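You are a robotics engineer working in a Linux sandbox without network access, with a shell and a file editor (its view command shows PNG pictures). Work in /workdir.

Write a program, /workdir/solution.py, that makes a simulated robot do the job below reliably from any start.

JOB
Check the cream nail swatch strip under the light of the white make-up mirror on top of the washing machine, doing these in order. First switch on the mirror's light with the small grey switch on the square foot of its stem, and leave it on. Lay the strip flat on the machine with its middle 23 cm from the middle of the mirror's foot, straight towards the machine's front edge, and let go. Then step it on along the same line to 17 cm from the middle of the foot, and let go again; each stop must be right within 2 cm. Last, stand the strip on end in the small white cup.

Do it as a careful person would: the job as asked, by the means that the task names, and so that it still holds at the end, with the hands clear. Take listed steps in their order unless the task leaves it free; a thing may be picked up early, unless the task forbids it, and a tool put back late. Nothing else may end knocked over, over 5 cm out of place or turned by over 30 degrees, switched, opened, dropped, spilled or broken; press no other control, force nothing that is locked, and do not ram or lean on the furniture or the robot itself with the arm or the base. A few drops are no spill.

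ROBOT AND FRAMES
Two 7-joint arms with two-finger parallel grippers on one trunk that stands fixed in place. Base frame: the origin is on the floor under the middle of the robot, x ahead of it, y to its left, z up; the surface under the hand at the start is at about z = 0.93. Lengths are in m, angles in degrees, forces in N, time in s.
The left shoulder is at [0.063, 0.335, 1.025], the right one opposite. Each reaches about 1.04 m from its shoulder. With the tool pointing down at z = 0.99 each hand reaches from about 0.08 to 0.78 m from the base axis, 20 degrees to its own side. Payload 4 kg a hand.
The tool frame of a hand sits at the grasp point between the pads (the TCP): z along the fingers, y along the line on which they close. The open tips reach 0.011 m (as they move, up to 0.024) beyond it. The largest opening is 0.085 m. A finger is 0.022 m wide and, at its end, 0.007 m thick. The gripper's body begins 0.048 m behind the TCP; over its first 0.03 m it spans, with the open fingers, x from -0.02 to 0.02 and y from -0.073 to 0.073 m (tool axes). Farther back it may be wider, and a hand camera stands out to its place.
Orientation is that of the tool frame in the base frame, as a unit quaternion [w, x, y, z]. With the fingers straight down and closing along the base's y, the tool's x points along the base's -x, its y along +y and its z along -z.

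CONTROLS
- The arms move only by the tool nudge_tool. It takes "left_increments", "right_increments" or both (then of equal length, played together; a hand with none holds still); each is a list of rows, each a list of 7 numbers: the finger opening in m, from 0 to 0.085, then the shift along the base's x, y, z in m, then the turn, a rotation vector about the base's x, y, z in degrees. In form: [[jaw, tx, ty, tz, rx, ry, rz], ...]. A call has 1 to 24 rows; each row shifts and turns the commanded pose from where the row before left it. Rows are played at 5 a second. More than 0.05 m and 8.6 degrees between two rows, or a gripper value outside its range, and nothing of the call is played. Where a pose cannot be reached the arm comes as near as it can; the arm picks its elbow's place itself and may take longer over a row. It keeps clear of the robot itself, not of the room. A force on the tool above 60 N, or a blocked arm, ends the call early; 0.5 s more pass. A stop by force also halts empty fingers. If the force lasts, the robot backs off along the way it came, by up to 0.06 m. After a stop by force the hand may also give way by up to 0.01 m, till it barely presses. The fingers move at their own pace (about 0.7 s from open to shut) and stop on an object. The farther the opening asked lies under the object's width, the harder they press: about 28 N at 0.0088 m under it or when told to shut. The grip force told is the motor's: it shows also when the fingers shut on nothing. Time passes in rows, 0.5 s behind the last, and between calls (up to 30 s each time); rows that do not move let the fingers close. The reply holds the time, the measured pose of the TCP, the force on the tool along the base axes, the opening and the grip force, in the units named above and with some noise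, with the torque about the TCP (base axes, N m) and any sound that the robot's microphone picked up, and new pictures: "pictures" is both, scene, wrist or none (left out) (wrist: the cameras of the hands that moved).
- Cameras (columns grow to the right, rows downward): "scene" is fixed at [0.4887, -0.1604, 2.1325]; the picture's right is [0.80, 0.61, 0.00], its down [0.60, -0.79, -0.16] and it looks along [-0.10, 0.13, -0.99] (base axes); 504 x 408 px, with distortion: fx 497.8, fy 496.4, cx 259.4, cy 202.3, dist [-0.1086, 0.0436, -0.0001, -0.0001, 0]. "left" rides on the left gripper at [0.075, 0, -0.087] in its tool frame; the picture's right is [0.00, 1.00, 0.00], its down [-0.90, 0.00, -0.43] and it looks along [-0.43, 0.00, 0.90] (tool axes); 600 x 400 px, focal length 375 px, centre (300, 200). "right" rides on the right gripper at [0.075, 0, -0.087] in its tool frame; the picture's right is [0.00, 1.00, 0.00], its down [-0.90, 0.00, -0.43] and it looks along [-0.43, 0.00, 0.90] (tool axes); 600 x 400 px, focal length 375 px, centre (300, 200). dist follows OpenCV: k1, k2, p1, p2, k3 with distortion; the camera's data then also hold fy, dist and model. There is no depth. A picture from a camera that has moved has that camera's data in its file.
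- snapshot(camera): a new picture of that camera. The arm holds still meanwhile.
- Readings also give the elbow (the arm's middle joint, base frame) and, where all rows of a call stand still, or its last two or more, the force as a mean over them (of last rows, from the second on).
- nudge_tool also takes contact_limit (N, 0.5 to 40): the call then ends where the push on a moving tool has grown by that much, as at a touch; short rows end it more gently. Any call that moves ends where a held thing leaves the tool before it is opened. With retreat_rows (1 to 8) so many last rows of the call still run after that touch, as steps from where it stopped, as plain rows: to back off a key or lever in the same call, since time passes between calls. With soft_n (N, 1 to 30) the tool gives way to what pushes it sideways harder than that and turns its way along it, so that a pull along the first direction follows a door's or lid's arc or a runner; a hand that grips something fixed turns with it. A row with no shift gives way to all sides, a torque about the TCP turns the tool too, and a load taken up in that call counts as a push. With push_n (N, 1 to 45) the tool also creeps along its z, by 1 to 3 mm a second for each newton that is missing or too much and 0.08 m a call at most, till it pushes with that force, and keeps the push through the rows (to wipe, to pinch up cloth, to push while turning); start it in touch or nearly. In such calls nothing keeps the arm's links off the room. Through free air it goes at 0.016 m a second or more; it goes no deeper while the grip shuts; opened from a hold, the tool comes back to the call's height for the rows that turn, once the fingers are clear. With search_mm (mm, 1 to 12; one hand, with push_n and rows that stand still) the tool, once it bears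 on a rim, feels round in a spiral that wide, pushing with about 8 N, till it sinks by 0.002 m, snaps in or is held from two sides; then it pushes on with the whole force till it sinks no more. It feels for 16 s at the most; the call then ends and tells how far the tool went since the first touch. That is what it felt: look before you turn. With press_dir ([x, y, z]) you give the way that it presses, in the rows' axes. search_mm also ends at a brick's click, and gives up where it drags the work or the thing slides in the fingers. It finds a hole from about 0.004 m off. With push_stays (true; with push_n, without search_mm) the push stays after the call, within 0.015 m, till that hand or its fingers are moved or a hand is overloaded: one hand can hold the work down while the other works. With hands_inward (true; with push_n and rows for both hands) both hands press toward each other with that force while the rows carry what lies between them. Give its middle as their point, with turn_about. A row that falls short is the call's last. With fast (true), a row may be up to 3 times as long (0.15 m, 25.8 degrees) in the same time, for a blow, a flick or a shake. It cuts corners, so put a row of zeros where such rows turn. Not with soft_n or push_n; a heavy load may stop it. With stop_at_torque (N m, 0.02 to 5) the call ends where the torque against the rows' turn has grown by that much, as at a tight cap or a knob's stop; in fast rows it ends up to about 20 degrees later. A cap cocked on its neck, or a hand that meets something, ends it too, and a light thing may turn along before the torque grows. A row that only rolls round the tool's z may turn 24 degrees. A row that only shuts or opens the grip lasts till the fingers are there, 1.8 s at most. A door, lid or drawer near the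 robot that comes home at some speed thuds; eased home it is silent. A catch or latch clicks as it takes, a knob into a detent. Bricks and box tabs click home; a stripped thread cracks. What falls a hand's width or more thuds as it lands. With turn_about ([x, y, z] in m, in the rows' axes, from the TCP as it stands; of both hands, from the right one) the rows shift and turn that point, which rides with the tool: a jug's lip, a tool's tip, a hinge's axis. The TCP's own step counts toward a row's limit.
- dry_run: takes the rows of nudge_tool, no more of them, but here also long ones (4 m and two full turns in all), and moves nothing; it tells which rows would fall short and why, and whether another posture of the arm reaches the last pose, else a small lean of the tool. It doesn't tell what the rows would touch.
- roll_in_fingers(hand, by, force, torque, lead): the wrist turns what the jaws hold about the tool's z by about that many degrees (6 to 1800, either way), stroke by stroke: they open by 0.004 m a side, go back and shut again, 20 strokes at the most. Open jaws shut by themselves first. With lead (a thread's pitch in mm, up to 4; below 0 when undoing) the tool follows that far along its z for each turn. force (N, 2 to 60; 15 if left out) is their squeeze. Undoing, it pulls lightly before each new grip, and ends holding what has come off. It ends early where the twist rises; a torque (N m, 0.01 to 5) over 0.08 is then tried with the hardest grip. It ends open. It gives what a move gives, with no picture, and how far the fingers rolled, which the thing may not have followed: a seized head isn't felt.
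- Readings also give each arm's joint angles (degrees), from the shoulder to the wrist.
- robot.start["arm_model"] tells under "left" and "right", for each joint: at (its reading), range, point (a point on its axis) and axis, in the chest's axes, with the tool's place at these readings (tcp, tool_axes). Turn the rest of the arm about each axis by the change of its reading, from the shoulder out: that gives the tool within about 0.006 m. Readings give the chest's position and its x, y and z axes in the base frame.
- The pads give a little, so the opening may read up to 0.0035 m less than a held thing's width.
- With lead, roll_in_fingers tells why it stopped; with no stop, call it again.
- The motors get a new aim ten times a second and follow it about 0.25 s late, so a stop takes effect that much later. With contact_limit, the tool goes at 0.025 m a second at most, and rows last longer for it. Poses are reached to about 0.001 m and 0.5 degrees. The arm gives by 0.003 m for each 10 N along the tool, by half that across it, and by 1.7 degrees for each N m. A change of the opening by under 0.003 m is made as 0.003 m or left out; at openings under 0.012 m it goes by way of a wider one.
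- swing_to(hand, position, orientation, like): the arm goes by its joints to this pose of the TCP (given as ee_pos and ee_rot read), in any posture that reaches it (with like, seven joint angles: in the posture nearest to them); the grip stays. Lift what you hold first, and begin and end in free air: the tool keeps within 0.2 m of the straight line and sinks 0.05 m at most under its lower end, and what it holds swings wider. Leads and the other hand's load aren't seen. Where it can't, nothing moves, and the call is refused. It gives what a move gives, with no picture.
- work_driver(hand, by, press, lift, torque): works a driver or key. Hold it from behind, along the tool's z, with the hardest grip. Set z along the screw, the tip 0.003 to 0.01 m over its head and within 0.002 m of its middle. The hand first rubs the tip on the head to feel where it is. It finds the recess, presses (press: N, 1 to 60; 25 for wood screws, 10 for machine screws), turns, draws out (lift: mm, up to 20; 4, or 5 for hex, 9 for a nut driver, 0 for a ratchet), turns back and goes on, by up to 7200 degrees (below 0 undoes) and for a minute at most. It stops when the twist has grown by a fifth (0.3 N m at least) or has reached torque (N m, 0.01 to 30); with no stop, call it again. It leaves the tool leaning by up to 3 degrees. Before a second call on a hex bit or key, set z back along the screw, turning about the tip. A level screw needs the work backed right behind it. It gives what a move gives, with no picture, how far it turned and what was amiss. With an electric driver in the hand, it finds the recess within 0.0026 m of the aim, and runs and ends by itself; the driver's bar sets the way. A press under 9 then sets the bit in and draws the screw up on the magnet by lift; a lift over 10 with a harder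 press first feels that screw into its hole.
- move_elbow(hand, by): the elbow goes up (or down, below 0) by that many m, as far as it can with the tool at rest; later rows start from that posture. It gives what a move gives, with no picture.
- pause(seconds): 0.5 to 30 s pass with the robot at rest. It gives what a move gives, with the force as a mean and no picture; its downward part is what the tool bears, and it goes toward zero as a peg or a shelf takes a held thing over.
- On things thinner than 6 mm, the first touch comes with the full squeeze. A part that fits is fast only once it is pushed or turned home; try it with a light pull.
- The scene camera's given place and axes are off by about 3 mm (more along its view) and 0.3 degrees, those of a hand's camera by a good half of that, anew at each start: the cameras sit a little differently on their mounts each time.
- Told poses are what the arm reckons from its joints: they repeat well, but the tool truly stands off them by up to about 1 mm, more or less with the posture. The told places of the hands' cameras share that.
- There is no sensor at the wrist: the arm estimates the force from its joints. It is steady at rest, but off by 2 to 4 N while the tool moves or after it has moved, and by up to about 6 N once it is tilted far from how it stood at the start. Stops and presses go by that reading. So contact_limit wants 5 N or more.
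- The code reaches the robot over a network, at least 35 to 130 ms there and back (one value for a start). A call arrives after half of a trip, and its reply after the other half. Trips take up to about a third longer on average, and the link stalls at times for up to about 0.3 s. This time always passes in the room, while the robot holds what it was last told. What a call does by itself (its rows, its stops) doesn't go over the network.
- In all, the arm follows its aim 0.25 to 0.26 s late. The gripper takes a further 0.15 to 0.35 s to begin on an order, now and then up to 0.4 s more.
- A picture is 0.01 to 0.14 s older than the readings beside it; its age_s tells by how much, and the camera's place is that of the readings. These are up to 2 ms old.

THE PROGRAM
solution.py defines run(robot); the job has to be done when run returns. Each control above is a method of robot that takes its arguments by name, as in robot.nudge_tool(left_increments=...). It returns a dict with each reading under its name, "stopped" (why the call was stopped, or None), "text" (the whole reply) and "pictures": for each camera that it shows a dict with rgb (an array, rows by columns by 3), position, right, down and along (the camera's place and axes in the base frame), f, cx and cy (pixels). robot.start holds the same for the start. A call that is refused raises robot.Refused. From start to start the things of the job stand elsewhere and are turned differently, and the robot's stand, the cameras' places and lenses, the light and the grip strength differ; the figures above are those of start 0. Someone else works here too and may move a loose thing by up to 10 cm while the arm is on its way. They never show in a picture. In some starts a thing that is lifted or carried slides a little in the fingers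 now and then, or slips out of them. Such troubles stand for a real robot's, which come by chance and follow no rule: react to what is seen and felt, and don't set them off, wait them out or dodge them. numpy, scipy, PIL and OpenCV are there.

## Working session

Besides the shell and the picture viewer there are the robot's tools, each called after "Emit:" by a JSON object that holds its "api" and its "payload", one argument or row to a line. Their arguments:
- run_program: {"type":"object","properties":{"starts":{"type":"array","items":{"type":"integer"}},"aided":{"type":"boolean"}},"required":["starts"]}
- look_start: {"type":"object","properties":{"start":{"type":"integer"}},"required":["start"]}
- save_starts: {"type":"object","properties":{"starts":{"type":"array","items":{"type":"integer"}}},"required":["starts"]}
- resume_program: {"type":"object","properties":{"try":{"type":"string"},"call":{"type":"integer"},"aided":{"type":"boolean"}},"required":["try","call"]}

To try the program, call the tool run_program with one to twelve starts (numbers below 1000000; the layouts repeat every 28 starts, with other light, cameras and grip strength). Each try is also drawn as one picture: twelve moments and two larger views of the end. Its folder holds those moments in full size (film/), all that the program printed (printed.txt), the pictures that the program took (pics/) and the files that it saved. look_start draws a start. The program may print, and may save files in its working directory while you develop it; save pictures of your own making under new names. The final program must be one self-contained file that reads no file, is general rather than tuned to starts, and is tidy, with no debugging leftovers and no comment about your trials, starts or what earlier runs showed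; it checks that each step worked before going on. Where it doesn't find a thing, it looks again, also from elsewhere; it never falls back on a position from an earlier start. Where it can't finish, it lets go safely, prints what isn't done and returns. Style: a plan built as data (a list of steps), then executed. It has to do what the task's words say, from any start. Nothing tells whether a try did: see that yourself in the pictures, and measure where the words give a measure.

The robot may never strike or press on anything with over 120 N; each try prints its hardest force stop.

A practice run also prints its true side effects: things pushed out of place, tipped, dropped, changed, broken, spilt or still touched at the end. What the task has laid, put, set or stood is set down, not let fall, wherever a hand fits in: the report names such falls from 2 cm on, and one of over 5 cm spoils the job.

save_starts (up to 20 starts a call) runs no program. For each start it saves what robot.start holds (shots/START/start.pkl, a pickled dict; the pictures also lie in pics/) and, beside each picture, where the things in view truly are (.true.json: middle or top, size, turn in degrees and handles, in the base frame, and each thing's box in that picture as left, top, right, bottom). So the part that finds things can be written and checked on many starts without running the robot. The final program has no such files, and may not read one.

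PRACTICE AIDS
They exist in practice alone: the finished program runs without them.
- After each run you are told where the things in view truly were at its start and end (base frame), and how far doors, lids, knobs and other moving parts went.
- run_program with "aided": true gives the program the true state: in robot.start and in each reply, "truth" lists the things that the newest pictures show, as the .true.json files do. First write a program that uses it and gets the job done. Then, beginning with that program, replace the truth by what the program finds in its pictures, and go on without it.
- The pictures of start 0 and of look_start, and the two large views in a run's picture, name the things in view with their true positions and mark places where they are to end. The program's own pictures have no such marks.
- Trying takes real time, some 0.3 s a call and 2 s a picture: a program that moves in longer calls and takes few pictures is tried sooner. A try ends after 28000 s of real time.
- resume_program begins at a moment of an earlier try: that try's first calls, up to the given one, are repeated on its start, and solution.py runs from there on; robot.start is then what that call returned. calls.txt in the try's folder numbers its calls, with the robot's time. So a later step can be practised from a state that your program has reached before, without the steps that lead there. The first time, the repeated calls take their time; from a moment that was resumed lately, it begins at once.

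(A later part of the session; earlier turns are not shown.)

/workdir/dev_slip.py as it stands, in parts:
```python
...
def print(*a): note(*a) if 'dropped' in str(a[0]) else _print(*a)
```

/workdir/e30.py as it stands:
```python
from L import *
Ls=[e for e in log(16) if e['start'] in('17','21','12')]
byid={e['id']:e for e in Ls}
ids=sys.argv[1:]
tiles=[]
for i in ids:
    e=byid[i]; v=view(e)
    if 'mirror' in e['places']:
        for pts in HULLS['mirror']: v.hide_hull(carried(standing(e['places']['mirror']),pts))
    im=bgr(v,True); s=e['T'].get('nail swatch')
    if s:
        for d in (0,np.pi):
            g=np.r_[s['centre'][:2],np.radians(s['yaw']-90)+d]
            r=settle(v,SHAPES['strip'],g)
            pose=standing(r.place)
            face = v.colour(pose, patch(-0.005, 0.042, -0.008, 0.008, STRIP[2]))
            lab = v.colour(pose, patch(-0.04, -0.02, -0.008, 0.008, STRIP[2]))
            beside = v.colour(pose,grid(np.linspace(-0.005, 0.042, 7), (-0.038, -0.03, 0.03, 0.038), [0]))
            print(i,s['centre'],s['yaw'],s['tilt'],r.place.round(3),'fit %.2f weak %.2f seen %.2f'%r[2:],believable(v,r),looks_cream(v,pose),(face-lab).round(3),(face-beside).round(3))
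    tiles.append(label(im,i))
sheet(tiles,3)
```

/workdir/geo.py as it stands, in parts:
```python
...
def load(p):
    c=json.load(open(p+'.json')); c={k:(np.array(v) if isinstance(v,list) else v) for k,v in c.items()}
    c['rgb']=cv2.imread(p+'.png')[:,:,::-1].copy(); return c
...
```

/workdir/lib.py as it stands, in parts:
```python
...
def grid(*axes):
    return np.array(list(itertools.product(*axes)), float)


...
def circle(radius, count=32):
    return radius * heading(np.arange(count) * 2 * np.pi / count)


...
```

```bash
cd /workdir; grep -n "snap\|DROP\|Setback\|STOP\|stopped" runs/016_start17/dev.txt | awk -F: '$1>150' | cut -c1-190 | sed -n 1,60p
```

```text
151:  78 snap left {'mirror': [0.702, 0.012], 'strip': [0.531, 0.012, 0.937], 'cup': [0.331, 0.027, 0.968], 'pot': [0.521, -0.31, 0.939]} (-91.0, 0)
157:  82 snap scene {'mirror': [0.702, 0.012], 'strip': [0.53, 0.01, 0.967], 'cup': [0.331, 0.027, 0.968], 'pot': [0.521, -0.31, 0.939]} (-90.0, 0)
166:  86 snap scene {'mirror': [0.702, 0.012], 'strip': [0.468, 0.023, 0.937], 'cup': [0.331, 0.027, 0.968], 'pot': [0.521, -0.31, 0.939]} (-62.0, 0)
167:DROP 18 45 0.084
168:Setback while trying to stand the strip on end in the cup: dropped
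170:  88 snap scene {'mirror': [0.702, 0.012], 'strip': [0.468, 0.023, 0.937], 'cup': [0.331, 0.027, 0.968], 'pot': [0.521, -0.31, 0.939]} (-62.0, 0)
178:  90 snap right {'mirror': [0.702, 0.012], 'strip': [0.468, 0.023, 0.937], 'cup': [0.331, 0.027, 0.968], 'pot': [0.521, -0.31, 0.939]} (-62.0, 0)
181:Setback while trying to stand the strip on end in the cup: there is no way to the strip
184:  93 snap scene {'mirror': [0.702, 0.012], 'strip': [0.468, 0.023, 0.937], 'cup': [0.331, 0.027, 0.968], 'pot': [0.521, -0.31, 0.939]} (-62.0, 0)
195:  95 snap right {'mirror': [0.702, 0.012], 'strip': [0.468, 0.023, 0.937], 'cup': [0.331, 0.027, 0.968], 'pot': [0.521, -0.31, 0.939]} (-62.0, 0)
199:  98 snap right {'mirror': [0.702, 0.012], 'strip': [0.468, 0.023, 0.937], 'cup': [0.331, 0.027, 0.968], 'pot': [0.521, -0.31, 0.939]} (-62.0, 0)
212:  108 snap right {'mirror': [0.702, 0.012], 'strip': [0.489, -0.118, 0.937], 'cup': [0.331, 0.027, 0.968], 'pot': [0.521, -0.31, 0.939]} (-90.0, 0)
219:  113 snap left {'mirror': [0.702, 0.012], 'strip': [0.489, -0.118, 0.937], 'cup': [0.331, 0.027, 0.968], 'pot': [0.521, -0.31, 0.939]} (-90.0, 0)
223:  116 snap left {'mirror': [0.702, 0.012], 'strip': [0.489, -0.118, 0.937], 'cup': [0.331, 0.027, 0.968], 'pot': [0.521, -0.31, 0.939]} (-90.0, 0)
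229:  120 snap scene {'mirror': [0.702, 0.012], 'strip': [0.489, -0.119, 0.967], 'cup': [0.331, 0.027, 0.968], 'pot': [0.521, -0.31, 0.939]} (-89.0, 0)
238:  124 snap scene {'mirror': [0.702, 0.012], 'strip': [0.422, -0.085, 0.937], 'cup': [0.331, 0.027, 0.968], 'pot': [0.521, -0.31, 0.939]} (80.0, 178)
239:DROP 23 45 0.1
240:Setback while trying to stand the strip on end in the cup: dropped
242:  126 snap scene {'mirror': [0.702, 0.012], 'strip': [0.422, -0.085, 0.937], 'cup': [0.331, 0.027, 0.968], 'pot': [0.521, -0.31, 0.939]} (80.0, 178)
247:  127 snap scene {'mirror': [0.702, 0.012], 'strip': [0.422, -0.085, 0.937], 'cup': [0.331, 0.027, 0.968], 'pot': [0.521, -0.31, 0.939]} (80.0, 178)
253:  129 snap right {'mirror': [0.702, 0.012], 'strip': [0.422, -0.085, 0.937], 'cup': [0.331, 0.027, 0.968], 'pot': [0.521, -0.31, 0.939]} (80.0, 178)
256:  131 snap right {'mirror': [0.702, 0.012], 'strip': [0.422, -0.085, 0.937], 'cup': [0.331, 0.027, 0.968], 'pot': [0.521, -0.31, 0.939]} (80.0, 178)
259:  133 snap right {'mirror': [0.702, 0.012], 'strip': [0.422, -0.085, 0.937], 'cup': [0.331, 0.027, 0.968], 'pot': [0.521, -0.31, 0.939]} (80.0, 178)
264:  137 snap left {'mirror': [0.702, 0.012], 'strip': [0.422, -0.085, 0.937], 'cup': [0.331, 0.027, 0.968], 'pot': [0.521, -0.31, 0.939]} (80.0, 178)
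267:  139 snap left {'mirror': [0.702, 0.012], 'strip': [0.422, -0.085, 0.937], 'cup': [0.331, 0.027, 0.968], 'pot': [0.521, -0.31, 0.939]} (80.0, 178)
270:  141 snap left {'mirror': [0.702, 0.012], 'strip': [0.422, -0.085, 0.937], 'cup': [0.331, 0.027, 0.968], 'pot': [0.521, -0.31, 0.939]} (80.0, 178)
277:  145 snap right {'mirror': [0.702, 0.012], 'strip': [0.422, -0.085, 0.937], 'cup': [0.331, 0.027, 0.968], 'pot': [0.521, -0.31, 0.939]} (80.0, 178)
281:  148 snap right {'mirror': [0.702, 0.012], 'strip': [0.422, -0.085, 0.937], 'cup': [0.331, 0.027, 0.968], 'pot': [0.521, -0.31, 0.939]} (80.0, 178)
287:  152 snap scene {'mirror': [0.702, 0.012], 'strip': [0.422, -0.085, 0.966], 'cup': [0.331, 0.027, 0.968], 'pot': [0.521, -0.31, 0.939]} (78.0, 178)
296:  156 snap scene {'mirror': [0.702, 0.012], 'strip': [0.374, -0.039, 0.937], 'cup': [0.331, 0.027, 0.968], 'pot': [0.521, -0.31, 0.939]} (66.0, 178)
297:DROP 17 44 0.082
298:Setback while trying to stand the strip on end in the cup: dropped
301:  159 snap scene {'mirror': [0.702, 0.012], 'strip': [0.374, -0.039, 0.937], 'cup': [0.331, 0.027, 0.968], 'pot': [0.521, -0.31, 0.939]} (66.0, 178)
306:  160 snap scene {'mirror': [0.702, 0.012], 'strip': [0.374, -0.039, 0.937], 'cup': [0.331, 0.027, 0.968], 'pot': [0.521, -0.31, 0.939]} (66.0, 178)
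312:  162 snap right {'mirror': [0.702, 0.012], 'strip': [0.374, -0.039, 0.937], 'cup': [0.331, 0.027, 0.968], 'pot': [0.521, -0.31, 0.939]} (66.0, 178)
315:  164 snap right {'mirror': [0.702, 0.012], 'strip': [0.374, -0.039, 0.937], 'cup': [0.331, 0.027, 0.968], 'pot': [0.521, -0.31, 0.939]} (66.0, 178)
318:  166 snap right {'mirror': [0.702, 0.012], 'strip': [0.374, -0.039, 0.937], 'cup': [0.331, 0.027, 0.968], 'pot': [0.521, -0.31, 0.939]} (66.0, 178)
323:  170 snap left {'mirror': [0.702, 0.012], 'strip': [0.374, -0.039, 0.937], 'cup': [0.331, 0.027, 0.968], 'pot': [0.521, -0.31, 0.939]} (66.0, 178)
326:  172 snap left {'mirror': [0.702, 0.012], 'strip': [0.374, -0.039, 0.937], 'cup': [0.331, 0.027, 0.968], 'pot': [0.521, -0.31, 0.939]} (66.0, 178)
329:  174 snap left {'mirror': [0.702, 0.012], 'strip': [0.374, -0.039, 0.937], 'cup': [0.331, 0.027, 0.968], 'pot': [0.521, -0.31, 0.939]} (66.0, 178)
331:  175 snap scene {'mirror': [0.702, 0.012], 'strip': [0.374, -0.039, 0.937], 'cup': [0.331, 0.027, 0.968], 'pot': [0.521, -0.31, 0.939]} (66.0, 178)
334:  178 snap scene {'mirror': [0.702, 0.012], 'strip': [0.374, -0.039, 0.937], 'cup': [0.331, 0.027, 0.968], 'pot': [0.521, -0.31, 0.939]} (66.0, 178)
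336:  180 snap right {'mirror': [0.702, 0.012], 'strip': [0.374, -0.039, 0.937], 'cup': [0.331, 0.027, 0.968], 'pot': [0.521, -0.31, 0.939]} (66.0, 178)
338:  182 snap right {'mirror': [0.702, 0.012], 'strip': [0.374, -0.039, 0.937], 'cup': [0.331, 0.027, 0.968], 'pot': [0.521, -0.31, 0.939]} (66.0, 178)
340:  184 snap right {'mirror': [0.702, 0.012], 'strip': [0.374, -0.039, 0.937], 'cup': [0.331, 0.027, 0.968], 'pot': [0.521, -0.31, 0.939]} (66.0, 178)
344:  188 snap left {'mirror': [0.702, 0.012], 'strip': [0.374, -0.039, 0.937], 'cup': [0.331, 0.027, 0.968], 'pot': [0.521, -0.31, 0.939]} (66.0, 178)
346:  190 snap left {'mirror': [0.702, 0.012], 'strip': [0.374, -0.039, 0.937], 'cup': [0.331, 0.027, 0.968], 'pot': [0.521, -0.31, 0.939]} (66.0, 178)
348:  192 snap left {'mirror': [0.702, 0.012], 'strip': [0.374, -0.039, 0.937], 'cup': [0.331, 0.027, 0.968], 'pot': [0.521, -0.31, 0.939]} (66.0, 178)
350:Setback while trying to stand the strip on end in the cup: not found: strip
353:  195 snap scene {'mirror': [0.702, 0.012], 'strip': [0.374, -0.039, 0.937], 'cup': [0.331, 0.027, 0.968], 'pot': [0.521, -0.31, 0.939]} (66.0, 178)
358:  196 snap scene {'mirror': [0.702, 0.012], 'strip': [0.374, -0.039, 0.937], 'cup': [0.331, 0.027, 0.968], 'pot': [0.521, -0.31, 0.939]} (66.0, 178)
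364:  198 snap right {'mirror': [0.702, 0.012], 'strip': [0.374, -0.039, 0.937], 'cup': [0.331, 0.027, 0.968], 'pot': [0.521, -0.31, 0.939]} (66.0, 178)
367:  200 snap right {'mirror': [0.702, 0.012], 'strip': [0.374, -0.039, 0.937], 'cup': [0.331, 0.027, 0.968], 'pot': [0.521, -0.31, 0.939]} (66.0, 178)
370:  202 snap right {'mirror': [0.702, 0.012], 'strip': [0.374, -0.039, 0.937], 'cup': [0.331, 0.027, 0.968], 'pot': [0.521, -0.31, 0.939]} (66.0, 178)
375:  206 snap left {'mirror': [0.702, 0.012], 'strip': [0.374, -0.039, 0.937], 'cup': [0.331, 0.027, 0.968], 'pot': [0.521, -0.31, 0.939]} (66.0, 178)
378:  208 snap left {'mirror': [0.702, 0.012], 'strip': [0.374, -0.039, 0.937], 'cup': [0.331, 0.027, 0.968], 'pot': [0.521, -0.31, 0.939]} (66.0, 178)
381:  210 snap left {'mirror': [0.702, 0.012], 'strip': [0.374, -0.039, 0.937], 'cup': [0.331, 0.027, 0.968], 'pot': [0.521, -0.31, 0.939]} (66.0, 178)
383:  211 snap scene {'mirror': [0.702, 0.012], 'strip': [0.374, -0.039, 0.937], 'cup': [0.331, 0.027, 0.968], 'pot': [0.521, -0.31, 0.939]} (66.0, 178)
386:  214 snap scene {'mirror': [0.702, 0.012], 'strip': [0.374, -0.039, 0.937], 'cup': [0.331, 0.027, 0.968], 'pot': [0.521, -0.31, 0.939]} (66.0, 178)
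388:  216 snap right {'mirror': [0.702, 0.012], 'strip': [0.374, -0.039, 0.937], 'cup': [0.331, 0.027, 0.968], 'pot': [0.521, -0.31, 0.939]} (66.0, 178)
```

```bash
cd /workdir; sed -n 125,160p runs/016_start17/dev.txt | cut -c1-200; export OMP_NUM_THREADS=1; python3 e30.py 16/17:159 16/17:162 16/17:164 16/17:166 16/17:170 16/17:172
```

```text
  67 t143.5 nudge l [0.5417, 0.0096, 0.9555] q[27, 32, -34, 107, 84, 51, -114] w0.046 F[0.3, -0.3, -1.2]  
  68 t144.7 nudge l [0.5415, 0.0093, 0.987] q[26, 29, -35, 105, 78, 52, -107] w0.046 F[-1.4, -0.4, -2.7]  
  69 t146.5 nudge l [0.4893, 0.0103, 1.0507] q[25, 20, -41, 104, 68, 58, -100] w0.0456 F[-0.2, -0.7, -3.1]  
  70 t148.2 nudge l [0.4891, 0.0102, 1.0502] q[25, 20, -41, 104, 68, 58, -100] w0.0852 F[-0.6, 0.4, -2.4]  
  71 snap left {'mirror': [0.702, 0.012], 'strip': [0.531, 0.012, 0.937], 'cup': [0.331, 0.027, 0.968], 'pot': [0.521, -0.31, 0.939]} (-91.0, 0)
  -> inspect 0.2s strip [0.53  0.008] 178.5 e[-1.2 -3.5]
  72 snap scene {'mirror': [0.702, 0.012], 'strip': [0.531, 0.012, 0.937], 'cup': [0.331, 0.027, 0.968], 'pot': [0.521, -0.31, 0.939]} (-91.0, 0)
  -> has_left 0.2s ('mirror', False)
  -> has_left 0.0s ('pot', False)
  -> has_left 0.0s ('cup', False)
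  -> has_left 0.2s ('strip', False)
  -> look 0.5s ('machine [ 0.297 -0.019] 0.1 | mirror [0.701 0.014] -0.2 e[-1.4  2.4] | pot [ 0.522 -0.305] 0.0 e[1.1 4.8] | cup [0.357 0.087] 0.0 e[26.5 59.7] | strip [0.53  0.008] 178.5 e[-1.2 -3.5]
Done: step the strip on to 17 cm from the mirror's foot
  73 snap scene {'mirror': [0.702, 0.012], 'strip': [0.531, 0.012, 0.937], 'cup': [0.331, 0.027, 0.968], 'pot': [0.521, -0.31, 0.939]} (-91.0, 0)
  -> has_left 0.3s ('mirror', False)
  -> has_left 0.0s ('pot', False)
  -> has_left 0.0s ('cup', False)
  -> has_left 0.2s ('strip', False)
  -> look 0.5s ('machine [ 0.297 -0.019] 0.1 | mirror [0.701 0.014] -0.2 e[-1.4  2.4] | pot [ 0.522 -0.305] 0.0 e[1.1 4.8] | cup [0.357 0.087] 0.0 e[26.5 59.7] | strip [0.53  0.008] 178.5 e[-1.2 -3.5]
  -> choose 4.5s ('left', array([[ 0.    ,  0.6981, -0.039 ,  0.    , -2.0944, -3.1416,  0.06  ]]))
  -> choose 4.7s ('left', array([[ 0.    ,  0.6981, -0.039 ,  0.    , -2.0944, -3.1416,  0.06  ]]))
  74 t160.2 nudge l [0.4362, 0.0099, 1.0554] q[25, 16, -45, 105, 58, 59, -95] w0.0852 F[-1.2, -2.2, -0.7]  
  75 snap left {'mirror': [0.702, 0.012], 'strip': [0.531, 0.012, 0.937], 'cup': [0.331, 0.027, 0.968], 'pot': [0.521, -0.31, 0.939]} (-91.0, 0)
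  -> inspect 0.3s strip [0.529 0.008] -181.2 e[-2.4 -3.8]
  76 t162.1 nudge l [0.4365, 0.01, 1.055] q[25, 16, -45, 105, 58, 59, -95] w0.0464 F[-1.4, -1.7, -1.0]  
  77 t166.0 nudge l [0.4831, 0.0088, 0.9874] q[26, 25, -39, 108, 69, 52, -103] w0.0464 F[-1.4, -1.1, -2.8]  
  78 snap left {'mirror': [0.702, 0.012], 'strip': [0.531, 0.012, 0.937], 'cup': [0.331, 0.027, 0.968], 'pot': [0.521, -0.31, 0.939]} (-91.0, 0)
  -> has_left 0.2s ('strip', False)
  79 t169.2 nudge l [0.4838, 0.0091, 0.9579] q[27, 28, -38, 110, 74, 52, -110] w0.0464 F[-1.6, -1.8, -3.1]  
  -> lower 0.0s 0.0
  80 t170.9 nudge l [0.4838, 0.0092, 0.958] q[27, 28, -38, 110, 74, 52, -110] w0.03 F[-1.7, -1.6, -3.0]  
  81 t172.3 nudge l [0.483, 0.009, 0.9888] q[26, 25, -40, 107, 69, 53, -104] w0.03 F[-0.4, -1.4, -3.9]  
  82 snap scene {'mirror': [0.702, 0.012], 'strip': [0.53, 0.01, 0.967], 'cup': [0.331, 0.027, 0.968], 'pot': [0.521, -0.31, 0.939]} (-90.0, 0)
  -> has_left 0.2s ('mirror', False)
  -> has_left 0.0s ('pot', False)
  -> has_left 0.0s ('cup', False)
16/17:159 [0.374, -0.039, 0.937] 66.0 178 [ 0.373 -0.033 -0.403] fit 0.70 weak 0.54 seen 1.00 False False [ 0.002 -0.002 -0.005] [ 0.109 -0.003 -0.023]
16/17:159 [0.374, -0.039, 0.937] 66.0 178 [ 0.374 -0.034  2.737] fit 0.69 weak 0.32 seen 1.00 False False [ 0.004 -0.006 -0.001] [ 0.12  -0.009 -0.024]
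16/17:162 [0.374, -0.039, 0.937] 66.0 178 [ 0.373 -0.039 -0.445] fit 0.41 weak 0.34 seen 1.00 False False [ 0.    -0.004  0.   ] [ 0.024 -0.056 -0.016]
16/17:162 [0.374, -0.039, 0.937] 66.0 178 [ 0.373 -0.038  2.729] fit 0.40 weak 0.17 seen 1.00 False False [ 0.002 -0.007 -0.001] [ 0.024 -0.048 -0.021]
16/17:164 [0.374, -0.039, 0.937] 66.0 178 [ 0.374 -0.037 -0.405] fit 0.59 weak 0.44 seen 0.99 False False [ 0.012 -0.011 -0.015] [ 0.056 -0.003 -0.066]
16/17:164 [0.374, -0.039, 0.937] 66.0 178 [ 0.374 -0.038  2.723] fit 0.61 weak 0.41 seen 0.99 False False [-0.002  0.003  0.004] [ 0.115 -0.007 -0.065]
16/17:166 [0.374, -0.039, 0.937] 66.0 178 [ 0.373 -0.039 -0.413] fit 0.19 weak 0.54 seen 0.19 False False [nan nan nan] [ 0.062 -0.033 -0.066]
16/17:166 [0.374, -0.039, 0.937] 66.0 178 [ 0.374 -0.038  2.766] fit 0.25 weak 0.45 seen 0.31 False False [nan nan nan] [nan nan nan]
16/17:170 [0.374, -0.039, 0.937] 66.0 178 [ 0.376 -0.041 -0.46 ] fit 0.45 weak 0.30 seen 1.00 False True [0.01  0.016 0.003] [0.075 0.043 0.01 ]
16/17:170 [0.374, -0.039, 0.937] 66.0 178 [ 0.376 -0.04   2.708] fit 0.43 weak 0.24 seen 1.00 False True [ 0.005 -0.001 -0.001] [0.095 0.042 0.006]
16/17:172 [0.374, -0.039, 0.937] 66.0 178 [ 0.376 -0.041 -0.509] fit 0.37 weak 0.31 seen 0.91 False True [0.289 0.101 0.014] [0.079 0.041 0.007]
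16/17:172 [0.374, -0.039, 0.937] 66.0 178 [ 0.376 -0.041  2.617] fit 0.38 weak 0.27 seen 0.86 False True [-0.01  -0.01  -0.002] [0.155 0.026 0.006]
```

View /workdir/m1.png

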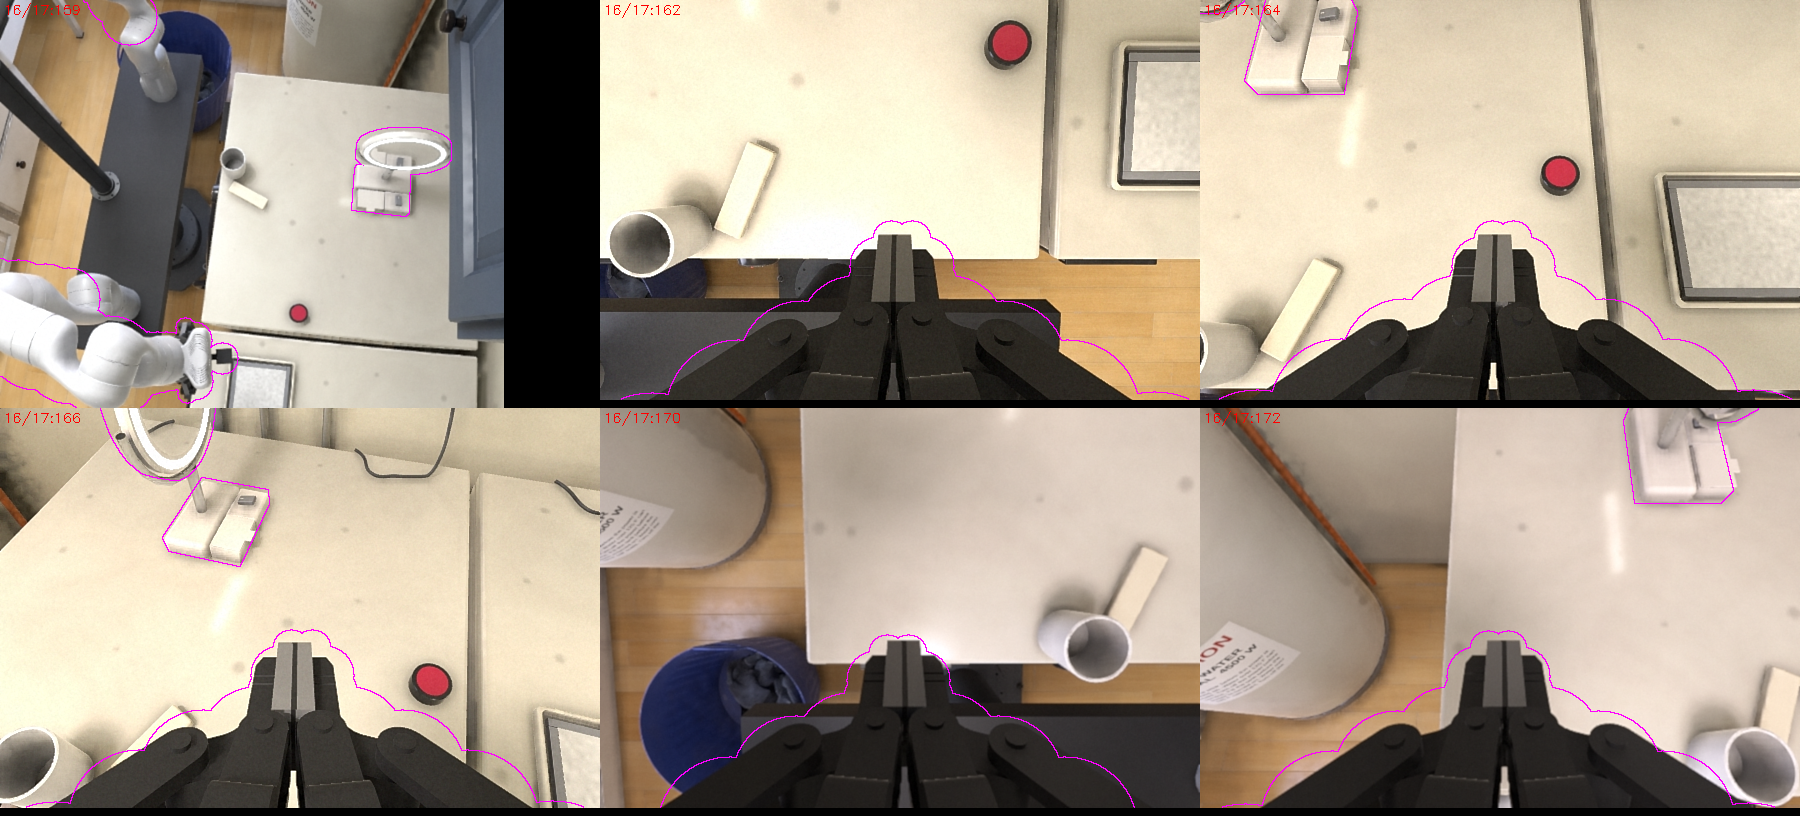

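```bash
cd /workdir; grep -n "snap" runs/016_start17/dev.txt | sed -n 10,26p | cut -c1-170;  sed -n 100,125p runs/016_start17/dev.txt | cut -c1-160; cat e31.out; ls -la e31.pkl
```

```text
48:  25 snap right {'mirror': [0.702, 0.012], 'strip': [0.348, -0.25, 0.937], 'cup': [0.359, 0.081, 0.968], 'pot': [0.521, -0.31, 0.939]} (90.0, 0)
52:  27 snap right {'mirror': [0.702, 0.012], 'strip': [0.348, -0.25, 0.937], 'cup': [0.359, 0.081, 0.968], 'pot': [0.521, -0.31, 0.939]} (90.0, 0)
56:  30 snap scene {'mirror': [0.702, 0.012], 'strip': [0.348, -0.25, 0.937], 'cup': [0.359, 0.081, 0.968], 'pot': [0.521, -0.31, 0.939]} (90.0, 0)
61:  31 snap scene {'mirror': [0.702, 0.012], 'strip': [0.348, -0.25, 0.937], 'cup': [0.359, 0.081, 0.968], 'pot': [0.521, -0.31, 0.939]} (90.0, 0)
67:  33 snap right {'mirror': [0.702, 0.012], 'strip': [0.348, -0.25, 0.937], 'cup': [0.359, 0.081, 0.968], 'pot': [0.521, -0.31, 0.939]} (90.0, 0)
70:  35 snap right {'mirror': [0.702, 0.012], 'strip': [0.348, -0.25, 0.937], 'cup': [0.359, 0.081, 0.968], 'pot': [0.521, -0.31, 0.939]} (90.0, 0)
74:  37 snap right {'mirror': [0.702, 0.012], 'strip': [0.348, -0.25, 0.937], 'cup': [0.359, 0.081, 0.968], 'pot': [0.521, -0.31, 0.939]} (90.0, 0)
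78:  40 snap right {'mirror': [0.702, 0.012], 'strip': [0.348, -0.25, 0.937], 'cup': [0.359, 0.081, 0.968], 'pot': [0.521, -0.31, 0.939]} (90.0, 0)
92:  51 snap right {'mirror': [0.702, 0.012], 'strip': [0.47, 0.009, 0.937], 'cup': [0.359, 0.081, 0.968], 'pot': [0.521, -0.31, 0.939]} (-90.0, 0)
94:  52 snap scene {'mirror': [0.702, 0.012], 'strip': [0.47, 0.009, 0.937], 'cup': [0.359, 0.081, 0.968], 'pot': [0.521, -0.31, 0.939]} (-90.0, 0)
101:  53 snap scene {'mirror': [0.702, 0.012], 'strip': [0.47, 0.009, 0.937], 'cup': [0.359, 0.081, 0.968], 'pot': [0.521, -0.31, 0.939]} (-90.0, 0)
112:  58 snap left {'mirror': [0.702, 0.012], 'strip': [0.47, 0.009, 0.937], 'cup': [0.344, 0.026, 0.968], 'pot': [0.521, -0.31, 0.939]} (-90.0, 0)
116:  61 snap left {'mirror': [0.702, 0.012], 'strip': [0.47, 0.009, 0.937], 'cup': [0.344, 0.026, 0.968], 'pot': [0.521, -0.31, 0.939]} (-90.0, 0)
129:  71 snap left {'mirror': [0.702, 0.012], 'strip': [0.531, 0.012, 0.937], 'cup': [0.331, 0.027, 0.968], 'pot': [0.521, -0.31, 0.939]} (-91.0, 0)
131:  72 snap scene {'mirror': [0.702, 0.012], 'strip': [0.531, 0.012, 0.937], 'cup': [0.331, 0.027, 0.968], 'pot': [0.521, -0.31, 0.939]} (-91.0, 0)
138:  73 snap scene {'mirror': [0.702, 0.012], 'strip': [0.531, 0.012, 0.937], 'cup': [0.331, 0.027, 0.968], 'pot': [0.521, -0.31, 0.939]} (-91.0, 0)
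147:  75 snap left {'mirror': [0.702, 0.012], 'strip': [0.531, 0.012, 0.937], 'cup': [0.331, 0.027, 0.968], 'pot': [0.521, -0.31, 0.939]} (-91.0, 0)
Done: lay the strip 23 cm from the mirror's foot
  53 snap scene {'mirror': [0.702, 0.012], 'strip': [0.47, 0.009, 0.937], 'cup': [0.359, 0.081, 0.968], 'pot': [0.521, -0.31, 0.939]} (-90.0, 0)
  -> has_left 0.3s ('mirror', False)
  -> has_left 0.0s ('pot', False)
  -> has_left 0.0s ('cup', False)
  -> has_left 0.0s ('strip', False)
  -> look 0.3s ('machine [ 0.297 -0.019] 0.1 | mirror [0.701 0.014] -0.2 e[-1.4  2.4] | pot [ 0.522 -0.305] 0.0 e[1.1 4.8] | cup [0.357 0.087] 0.0 e[-1.5  5.7] 
  -> choose 3.6s ('left', array([[0.    , 0.7854, 0.02  , 0.    , 0.    ]]))
  54 t115.9 nudge r [0.4018, -0.2066, 1.1122] q[-2, 6, -18, 88, -6, 84, 80] w0.0852 F[-0.5, -0.4, 1.0]  
  55 t119.1 nudge r [0.3326, -0.4207, 1.1519] q[-25, -13, 2, 100, -8, 80, 38] w0.0852 F[-1.3, 1.4, 0.1]  
  56 t121.7 swing r [0.3324, -0.4198, 1.1522] q[13, -17, 27, 101, 2, 80, 24] w0.0852 F[-0.8, 0.3, 0.5]  
  57 t125.6 nudge l [0.4269, 0.0069, 1.0498] q[31, 17, -43, 108, 65, 62, -106] w0.0852 F[0.0, 1.1, -3.6]  
  58 snap left {'mirror': [0.702, 0.012], 'strip': [0.47, 0.009, 0.937], 'cup': [0.344, 0.026, 0.968], 'pot': [0.521, -0.31, 0.939]} (-90.0, 0)
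  -> inspect 0.2s strip [0.47  0.005] -180.0 e[-0.4 -3.5]
  59 t127.7 nudge l [0.4267, 0.0066, 1.0495] q[32, 17, -43, 108, 65, 62, -107] w0.0464 F[-1.9, -0.8, -3.9]  
  60 t131.6 nudge l [0.4804, 0.0054, 0.9866] q[31, 26, -37, 110, 77, 56, -114] w0.0464 F[-0.5, 1.9, -3.3]  
  61 snap left {'mirror': [0.702, 0.012], 'strip': [0.47, 0.009, 0.937], 'cup': [0.344, 0.026, 0.968], 'pot': [0.521, -0.31, 0.939]} (-90.0, 0)
  -> has_left 0.2s ('strip', False)
  62 t134.8 nudge l [0.481, 0.0048, 0.9565] q[32, 29, -35, 113, 82, 55, -120] w0.0464 F[-2.5, -1.6, -2.9]  
  -> lower 0.0s 0.0
  63 t136.5 nudge l [0.4809, 0.0048, 0.9568] q[32, 29, -35, 113, 82, 55, -120] w0.0304 F[-2.6, -1.4, -2.5]  
  64 t137.9 nudge l [0.4807, 0.0056, 0.9873] q[30, 26, -38, 110, 77, 56, -114] w0.0304 F[-1.2, -0.6, -3.6]  
  65 t139.0 nudge l [0.5422, 0.01, 0.9865] q[25, 29, -36, 104, 78, 52, -107] w0.0304 F[-1.3, -0.4, -4.0]  
  66 t141.8 nudge l [0.5418, 0.0096, 0.9568] q[27, 32, -34, 107, 83, 51, -114] w0.0304 F[-2.0, -1.0, -0.1]  
  -> lower 0.0s 0.0
  67 t143.5 nudge l [0.5417, 0.0096, 0.9555] q[27, 32, -34, 107, 84, 51, -114] w0.046 F[0.3, -0.3, -1.2]  
[3, 4, 5, 6, 7, 8, 9, 10, 11, 12, 14, 15, 16] 1943 940ls: cannot access 'e31.pkl': No such file or directory
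```

```bash
cd /workdir; cat > moves.py <<'E'
import glob,re,ast,numpy as np
n=0
for f in sorted(glob.glob('runs/*/dev.txt')):
    prev={}; lines=open(f).read().split('\n'); last=[]; step=0; has=False
    for ln in lines:
        if ln.startswith('Done'): step+=1
        m=re.match(r'\s+(\d+) t[\d.]+ (\w+) (\w) (\[.*?\])',ln)
        if m: last.append((m[1],m[3],m[4]))
        m=re.match(r'\s+(\d+) snap (\w+) (\{.*\})',ln)
        if m:
            T=ast.literal_eval(m[3]); has|=bool(T)
            for k in ('mirror','cup','pot','strip'):
                if k in T and k in prev:
                    d=np.subtract(T[k][:2],prev[k][:2])
                    if np.hypot(*d)>0.003 and (k!='strip' or not any('w0.03' in l or 'w0.02' in l or 'w0.01' in l for l in lines[lines.index(ln)-14:lines.index(ln)]) and T[k][2]<.94 and prev[k][2]<.94):
                        print(f[5:-8],'step',step,'call',m[1],k,prev[k][:2],'->',T[k][:2],round(np.hypot(*d),3),[l[1]+l[2] for l in last[-1:]])
            prev.update(T); last=[]
    n+=has
print(n)
E
python3 moves.py; cat e31.out; ls e31.pkl
```

```text
007_start22 step 1 call 18 strip [0.361, -0.307] -> [0.433, -0.293] 0.073 ['r[0.3403, -0.3074, 0.9863]']
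008_start0 step 3 call 55 strip [0.494, -0.078] -> [0.394, -0.083] 0.1 ['l[0.4431, -0.0753, 0.9854]']
008_start13 step 2 call 40 strip [0.419, -0.058] -> [0.484, 0.004] 0.09 ['l[0.3959, -0.0563, 0.987]']
008_start21 step 1 call 21 strip [0.464, 0.032] -> [0.454, 0.12] 0.089 ['l[0.4432, 0.0313, 0.9849]']
008_start5 step 2 call 40 strip [0.442, 0.204] -> [0.481, 0.239] 0.052 ['l[0.4383, 0.2019, 0.9878]']
009_start31 step 1 call 19 strip [0.549, -0.33] -> [0.618, -0.267] 0.093 ['r[0.5526, -0.3314, 0.9877]']
009_start39 step 1 call 29 strip [0.418, -0.206] -> [0.432, -0.292] 0.087 ['r[0.4201, -0.2049, 0.9871]']
010_start27 step 0 call 50 mirror [0.865, -0.021] -> [0.868, -0.02] 0.003 ['r[0.8445, -0.1, 1.0597]']
010_start32 step 0 call 40 mirror [0.867, -0.041] -> [0.87, -0.04] 0.003 ['r[0.8487, -0.124, 1.059]']
010_start33 step 0 call 40 mirror [0.671, 0.202] -> [0.674, 0.204] 0.004 ['r[0.6752, 0.1202, 1.0736]']
012_start75 step 1 call 22 strip [0.44, -0.041] -> [0.458, 0.045] 0.088 ['l[0.4445, -0.0392, 0.9879]']
012_start75 step 1 call 24 strip [0.458, 0.045] -> [0.461, 0.056] 0.011 ['l[0.4246, -0.0395, 1.071]']
012_start76 step 3 call 55 strip [0.457, -0.166] -> [0.448, -0.249] 0.083 ['l[0.4104, -0.1658, 0.9877]']
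014_start120 step 1 call 26 strip [0.439, 0.079] -> [0.455, 0.026] 0.055 ['r[0.4414, 0.0792, 0.9875]']
015_start12 step 3 call 64 cup [0.461, 0.158] -> [0.459, 0.164] 0.006 ['l[0.4547, 0.0572, 1.1058]']
016_start12 step 3 call 64 cup [0.461, 0.158] -> [0.46, 0.162] 0.004 ['l[0.454, 0.057, 1.1058]']
016_start12 step 3 call 172 strip [0.418, 0.017] -> [0.414, 0.023] 0.007 ['r[0.3317, -0.419, 1.1525]']
016_start17 step 2 call 58 cup [0.359, 0.081] -> [0.344, 0.026] 0.057 ['l[0.4269, 0.0069, 1.0498]']
016_start17 step 2 call 71 cup [0.344, 0.026] -> [0.331, 0.027] 0.013 ['l[0.4891, 0.0102, 1.0502]']
50
[3, 4, 5, 6, 7, 8, 9, 10, 11, 12, 14, 15, 16] 1943 940ls: cannot access 'e31.pkl': No such file or directory
```

```bash
cd /workdir; for i in $(seq 56); do [ -f e31.pkl ] && break; sleep 10; done; ls -la e31.pkl; cat e31.out
```

```text
-rw-r--r-- 1 agent agent 6408573 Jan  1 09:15 e31.pkl
[3, 4, 5, 6, 7, 8, 9, 10, 11, 12, 14, 15, 16] 1943 940
```

```bash
cd /workdir; cat > e32.py <<'E'
import pickle,numpy as np,collections
import matplotlib; matplotlib.use('Agg'); import matplotlib.pyplot as plt
R=pickle.load(open('e31.pkl','rb'))
fig,ax=plt.subplots(2,3,figsize=(18,11))
for i,key in enumerate(('lab','plain')):
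  for j,kind in enumerate(('scene','lookout','close')):
    S=[r for r in R if r['key']==key and (kind=='scene')==(r['cam']=='scene') and (kind=='scene' or (kind=='close')==r['close'])]
    F=[r for r in S if r['d']>0.06]
    T={}
    for r in S:
        if r['d']<0.012 and r['dyaw']<10 and r['z']<.94 and (r['id'] not in T or T[r['id']]['fit']+T[r['id']]['weak']/2<r['fit']+r['weak']/2): T[r['id']]=r
    a=ax[i,j]; a.set_title(f'{key} {kind}')
    f=lambda r:r['fit']-.2*(1-r['seen'])
    for L,c,m,s in (([r for r in F if not r['cream']],'grey','.',8),([r for r in F if r['cream']],'r','x',20),
                  ([r for r in T.values() if r['tilt']<90 and r['cream']],'g','.',20),([r for r in T.values() if r['tilt']<90 and not r['cream']],'g','s',30),
                  ([r for r in T.values() if r['tilt']>90 and r['cream']],'b','.',20),([r for r in T.values() if r['tilt']>90 and not r['cream']],'b','s',30)):
        a.scatter([f(r) for r in L],[r['weak'] for r in L],c=c,marker=m,s=s)
    a.set_xlim(.3,.95); a.set_ylim(-.3,.9); a.grid()
plt.tight_layout(); plt.savefig('m1.png',dpi=90)
E
python3 e32.py || echo nompl
```

```text
nomplTraceback (most recent call last):
  File "/workdir/e32.py", line 2, in <module>
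    import matplotlib; matplotlib.use('Agg'); import matplotlib.pyplot as plt
    ^^^^^^^^^^^^^^^^^
ModuleNotFoundError: No module named 'matplotlib'
```

```bash
cd /workdir; cat > e32.py <<'E'
import pickle,numpy as np,cv2
R=pickle.load(open('e31.pkl','rb'))
rows=[]
for i,key in enumerate(('lab','plain')):
  row=[]
  for j,kind in enumerate(('scene','lookout','close')):
    S=[r for r in R if r['key']==key and (kind=='scene')==(r['cam']=='scene') and (kind=='scene' or (kind=='close')==r['close'])]
    F=[r for r in S if r['d']>0.06]
    T={}
    for r in S:
        if r['d']<0.012 and r['dyaw']<10 and r['z']<.94 and (r['id'] not in T or T[r['id']]['fit']+T[r['id']]['weak']/2<r['fit']+r['weak']/2): T[r['id']]=r
    im=np.full((500,560,3),255,np.uint8)
    P=lambda x,y:(int((x-.3)/.7*560),int(500-(y+.3)/1.25*500))
    for x in np.arange(.3,1,.1): cv2.line(im,P(x,-.3),P(x,1),(220,)*3); cv2.putText(im,f'{x:.1f}',P(x,-.28),0,.4,(0,0,0))
    for y in np.arange(-.2,1,.1): cv2.line(im,P(.3,y),P(1,y),(220,)*3); cv2.putText(im,f'{y:.1f}',P(.3,y),0,.4,(0,0,0))
    cv2.putText(im,f'{key} {kind}',(200,15),0,.6,(0,0,0))
    f=lambda r:r['fit']-.2*(1-r['seen'])
    for L,c,m in (([r for r in F if not r['cream']],(150,150,150),1),([r for r in F if r['cream']],(0,0,255),2),
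                  ([r for r in T.values() if r['tilt']<90 and r['cream']],(0,170,0),2),([r for r in T.values() if r['tilt']<90 and not r['cream']],(0,170,0),5),
                  ([r for r in T.values() if r['tilt']>90 and r['cream']],(255,0,0),2),([r for r in T.values() if r['tilt']>90 and not r['cream']],(255,0,0),5)):
        for r in L: cv2.circle(im,P(f(r),r['weak']),m,c,-1 if m<4 else 1)
    row.append(im)
  rows.append(np.hstack(row))
cv2.imwrite('m1.png',np.vstack(rows))
E
python3 e32.py
```

```text
(no output)
```

View /workdir/m1.png

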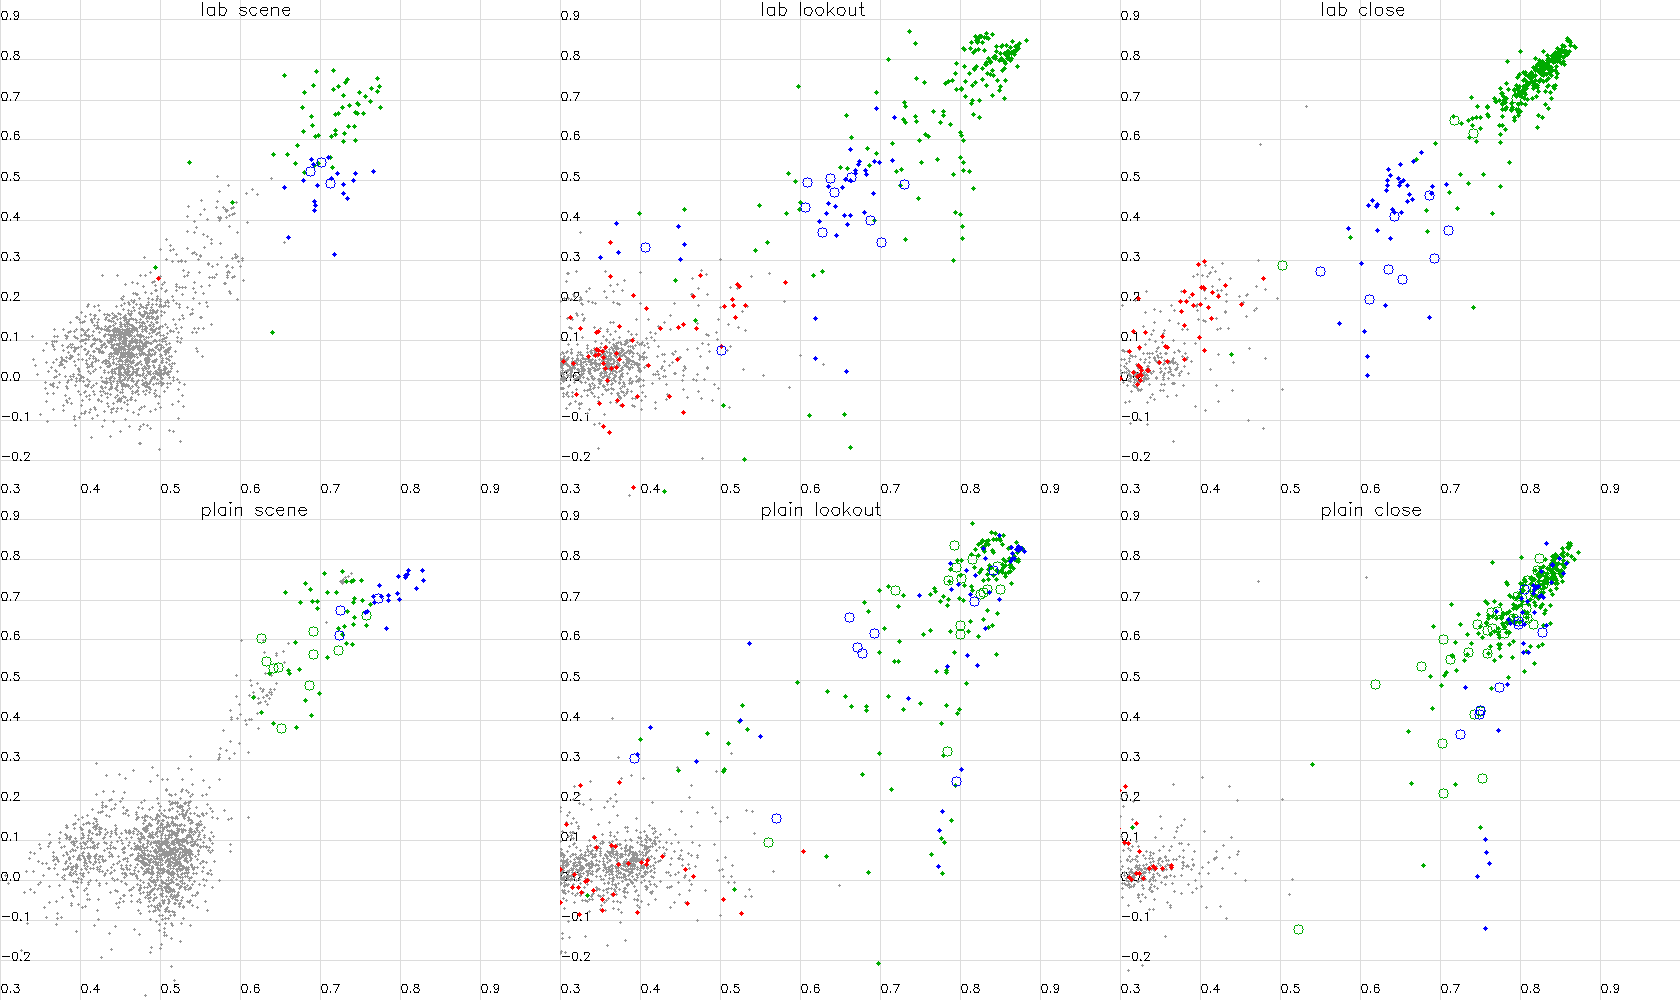

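```bash
cd /workdir; cat > e33.py <<'E'
import pickle,numpy as np
R=pickle.load(open('e31.pkl','rb'))
f=lambda r:r['fit']-.3*(1-r['seen'])
F=[r for r in R if r['key']=='plain' and r['d']>.06 and f(r)>.62 and r['weak']>.2]
seen=set()
for r in F:
    k=r['id'].split(':')[0]
    if k in seen: continue
    seen.add(k); print(r['id'],r['cam'],r['place'].round(2),'%.2f %.2f %.2f'%(r['fit'],r['weak'],r['seen']),r['face'].round(2),(r['face']-r['beside']).round(3))
print()
T=[r for r in R if r['key']=='plain' and r['d']<.012 and r['dyaw']<10 and r['z']<.94 and r['tilt']>90 and f(r)>.6]
for c in (True,False):
    a=np.array([np.r_[r['face']-r['beside'],f(r),r['weak']] for r in T if (r['cam']=='scene')==c]); print(len(a)); print(np.nanpercentile(a,[0,5,50,95,100],axis=0).round(3))
E
python3 e33.py
```

```text
8/13:42 scene [ 0.96 -0.24 -1.39] 0.69 0.56 0.76 [5.1  0.09 0.04] [0.039 0.002 0.005]
9/31:14 scene [ 1.01 -0.24 -1.59] 0.76 0.64 0.76 [4.75 0.23 0.11] [ 0.438 -0.023 -0.01 ]
9/35:40 scene [ 0.97 -0.17  1.55] 0.63 0.52 1.00 [4.99 0.1  0.03] [ 0.47  -0.024 -0.013]
9/36:49 scene [ 0.96 -0.19 -1.3 ] 0.62 0.42 1.00 [5.05 0.13 0.05] [ 0.084 -0.002 -0.007]
11/70:72 scene [ 0.97 -0.23  1.54] 0.62 0.44 1.00 [5.16 0.11 0.06] [ 0.431 -0.016 -0.01 ]
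12/76:32 scene [ 0.96 -0.24 -1.31] 0.62 0.38 1.00 [5.07 0.16 0.08] [ 0.095 -0.002 -0.002]
12/80:33 scene [ 0.93 -0.28 -1.53] 0.63 0.48 1.00 [5.1  0.12 0.03] [ 0.419 -0.024 -0.002]
15/3:31 scene [ 1.03 -0.23 -1.56] 0.64 0.48 1.00 [5.1  0.12 0.06] [ 0.194 -0.001 -0.001]
15/8:32 scene [ 0.96 -0.19 -1.32] 0.81 0.77 0.62 [4.91 0.14 0.07] [0.019 0.003 0.002]
16/3:31 scene [ 1.03 -0.23 -1.56] 0.65 0.49 1.00 [5.09 0.12 0.06] [ 0.196 -0.003 -0.001]
16/8:32 scene [ 0.96 -0.19 -1.32] 0.81 0.76 0.62 [4.91 0.14 0.06] [ 0.018  0.003 -0.003]

22
[[ 0.058 -0.004 -0.023  0.724  0.61 ]
 [ 0.062  0.019 -0.005  0.728  0.631]
 [ 0.078  0.05   0.013  0.786  0.71 ]
 [ 0.109  0.054  0.02   0.828  0.774]
 [ 0.132  0.058  0.022  0.829  0.775]]
85
[[-0.088 -0.046 -0.081  0.609 -0.121]
 [-0.     0.007 -0.048  0.672  0.036]
 [ 0.055  0.048  0.018  0.806  0.696]
 [ 0.126  0.059  0.024  0.87   0.829]
 [ 0.16   0.065  0.028  0.88   0.861]]
```

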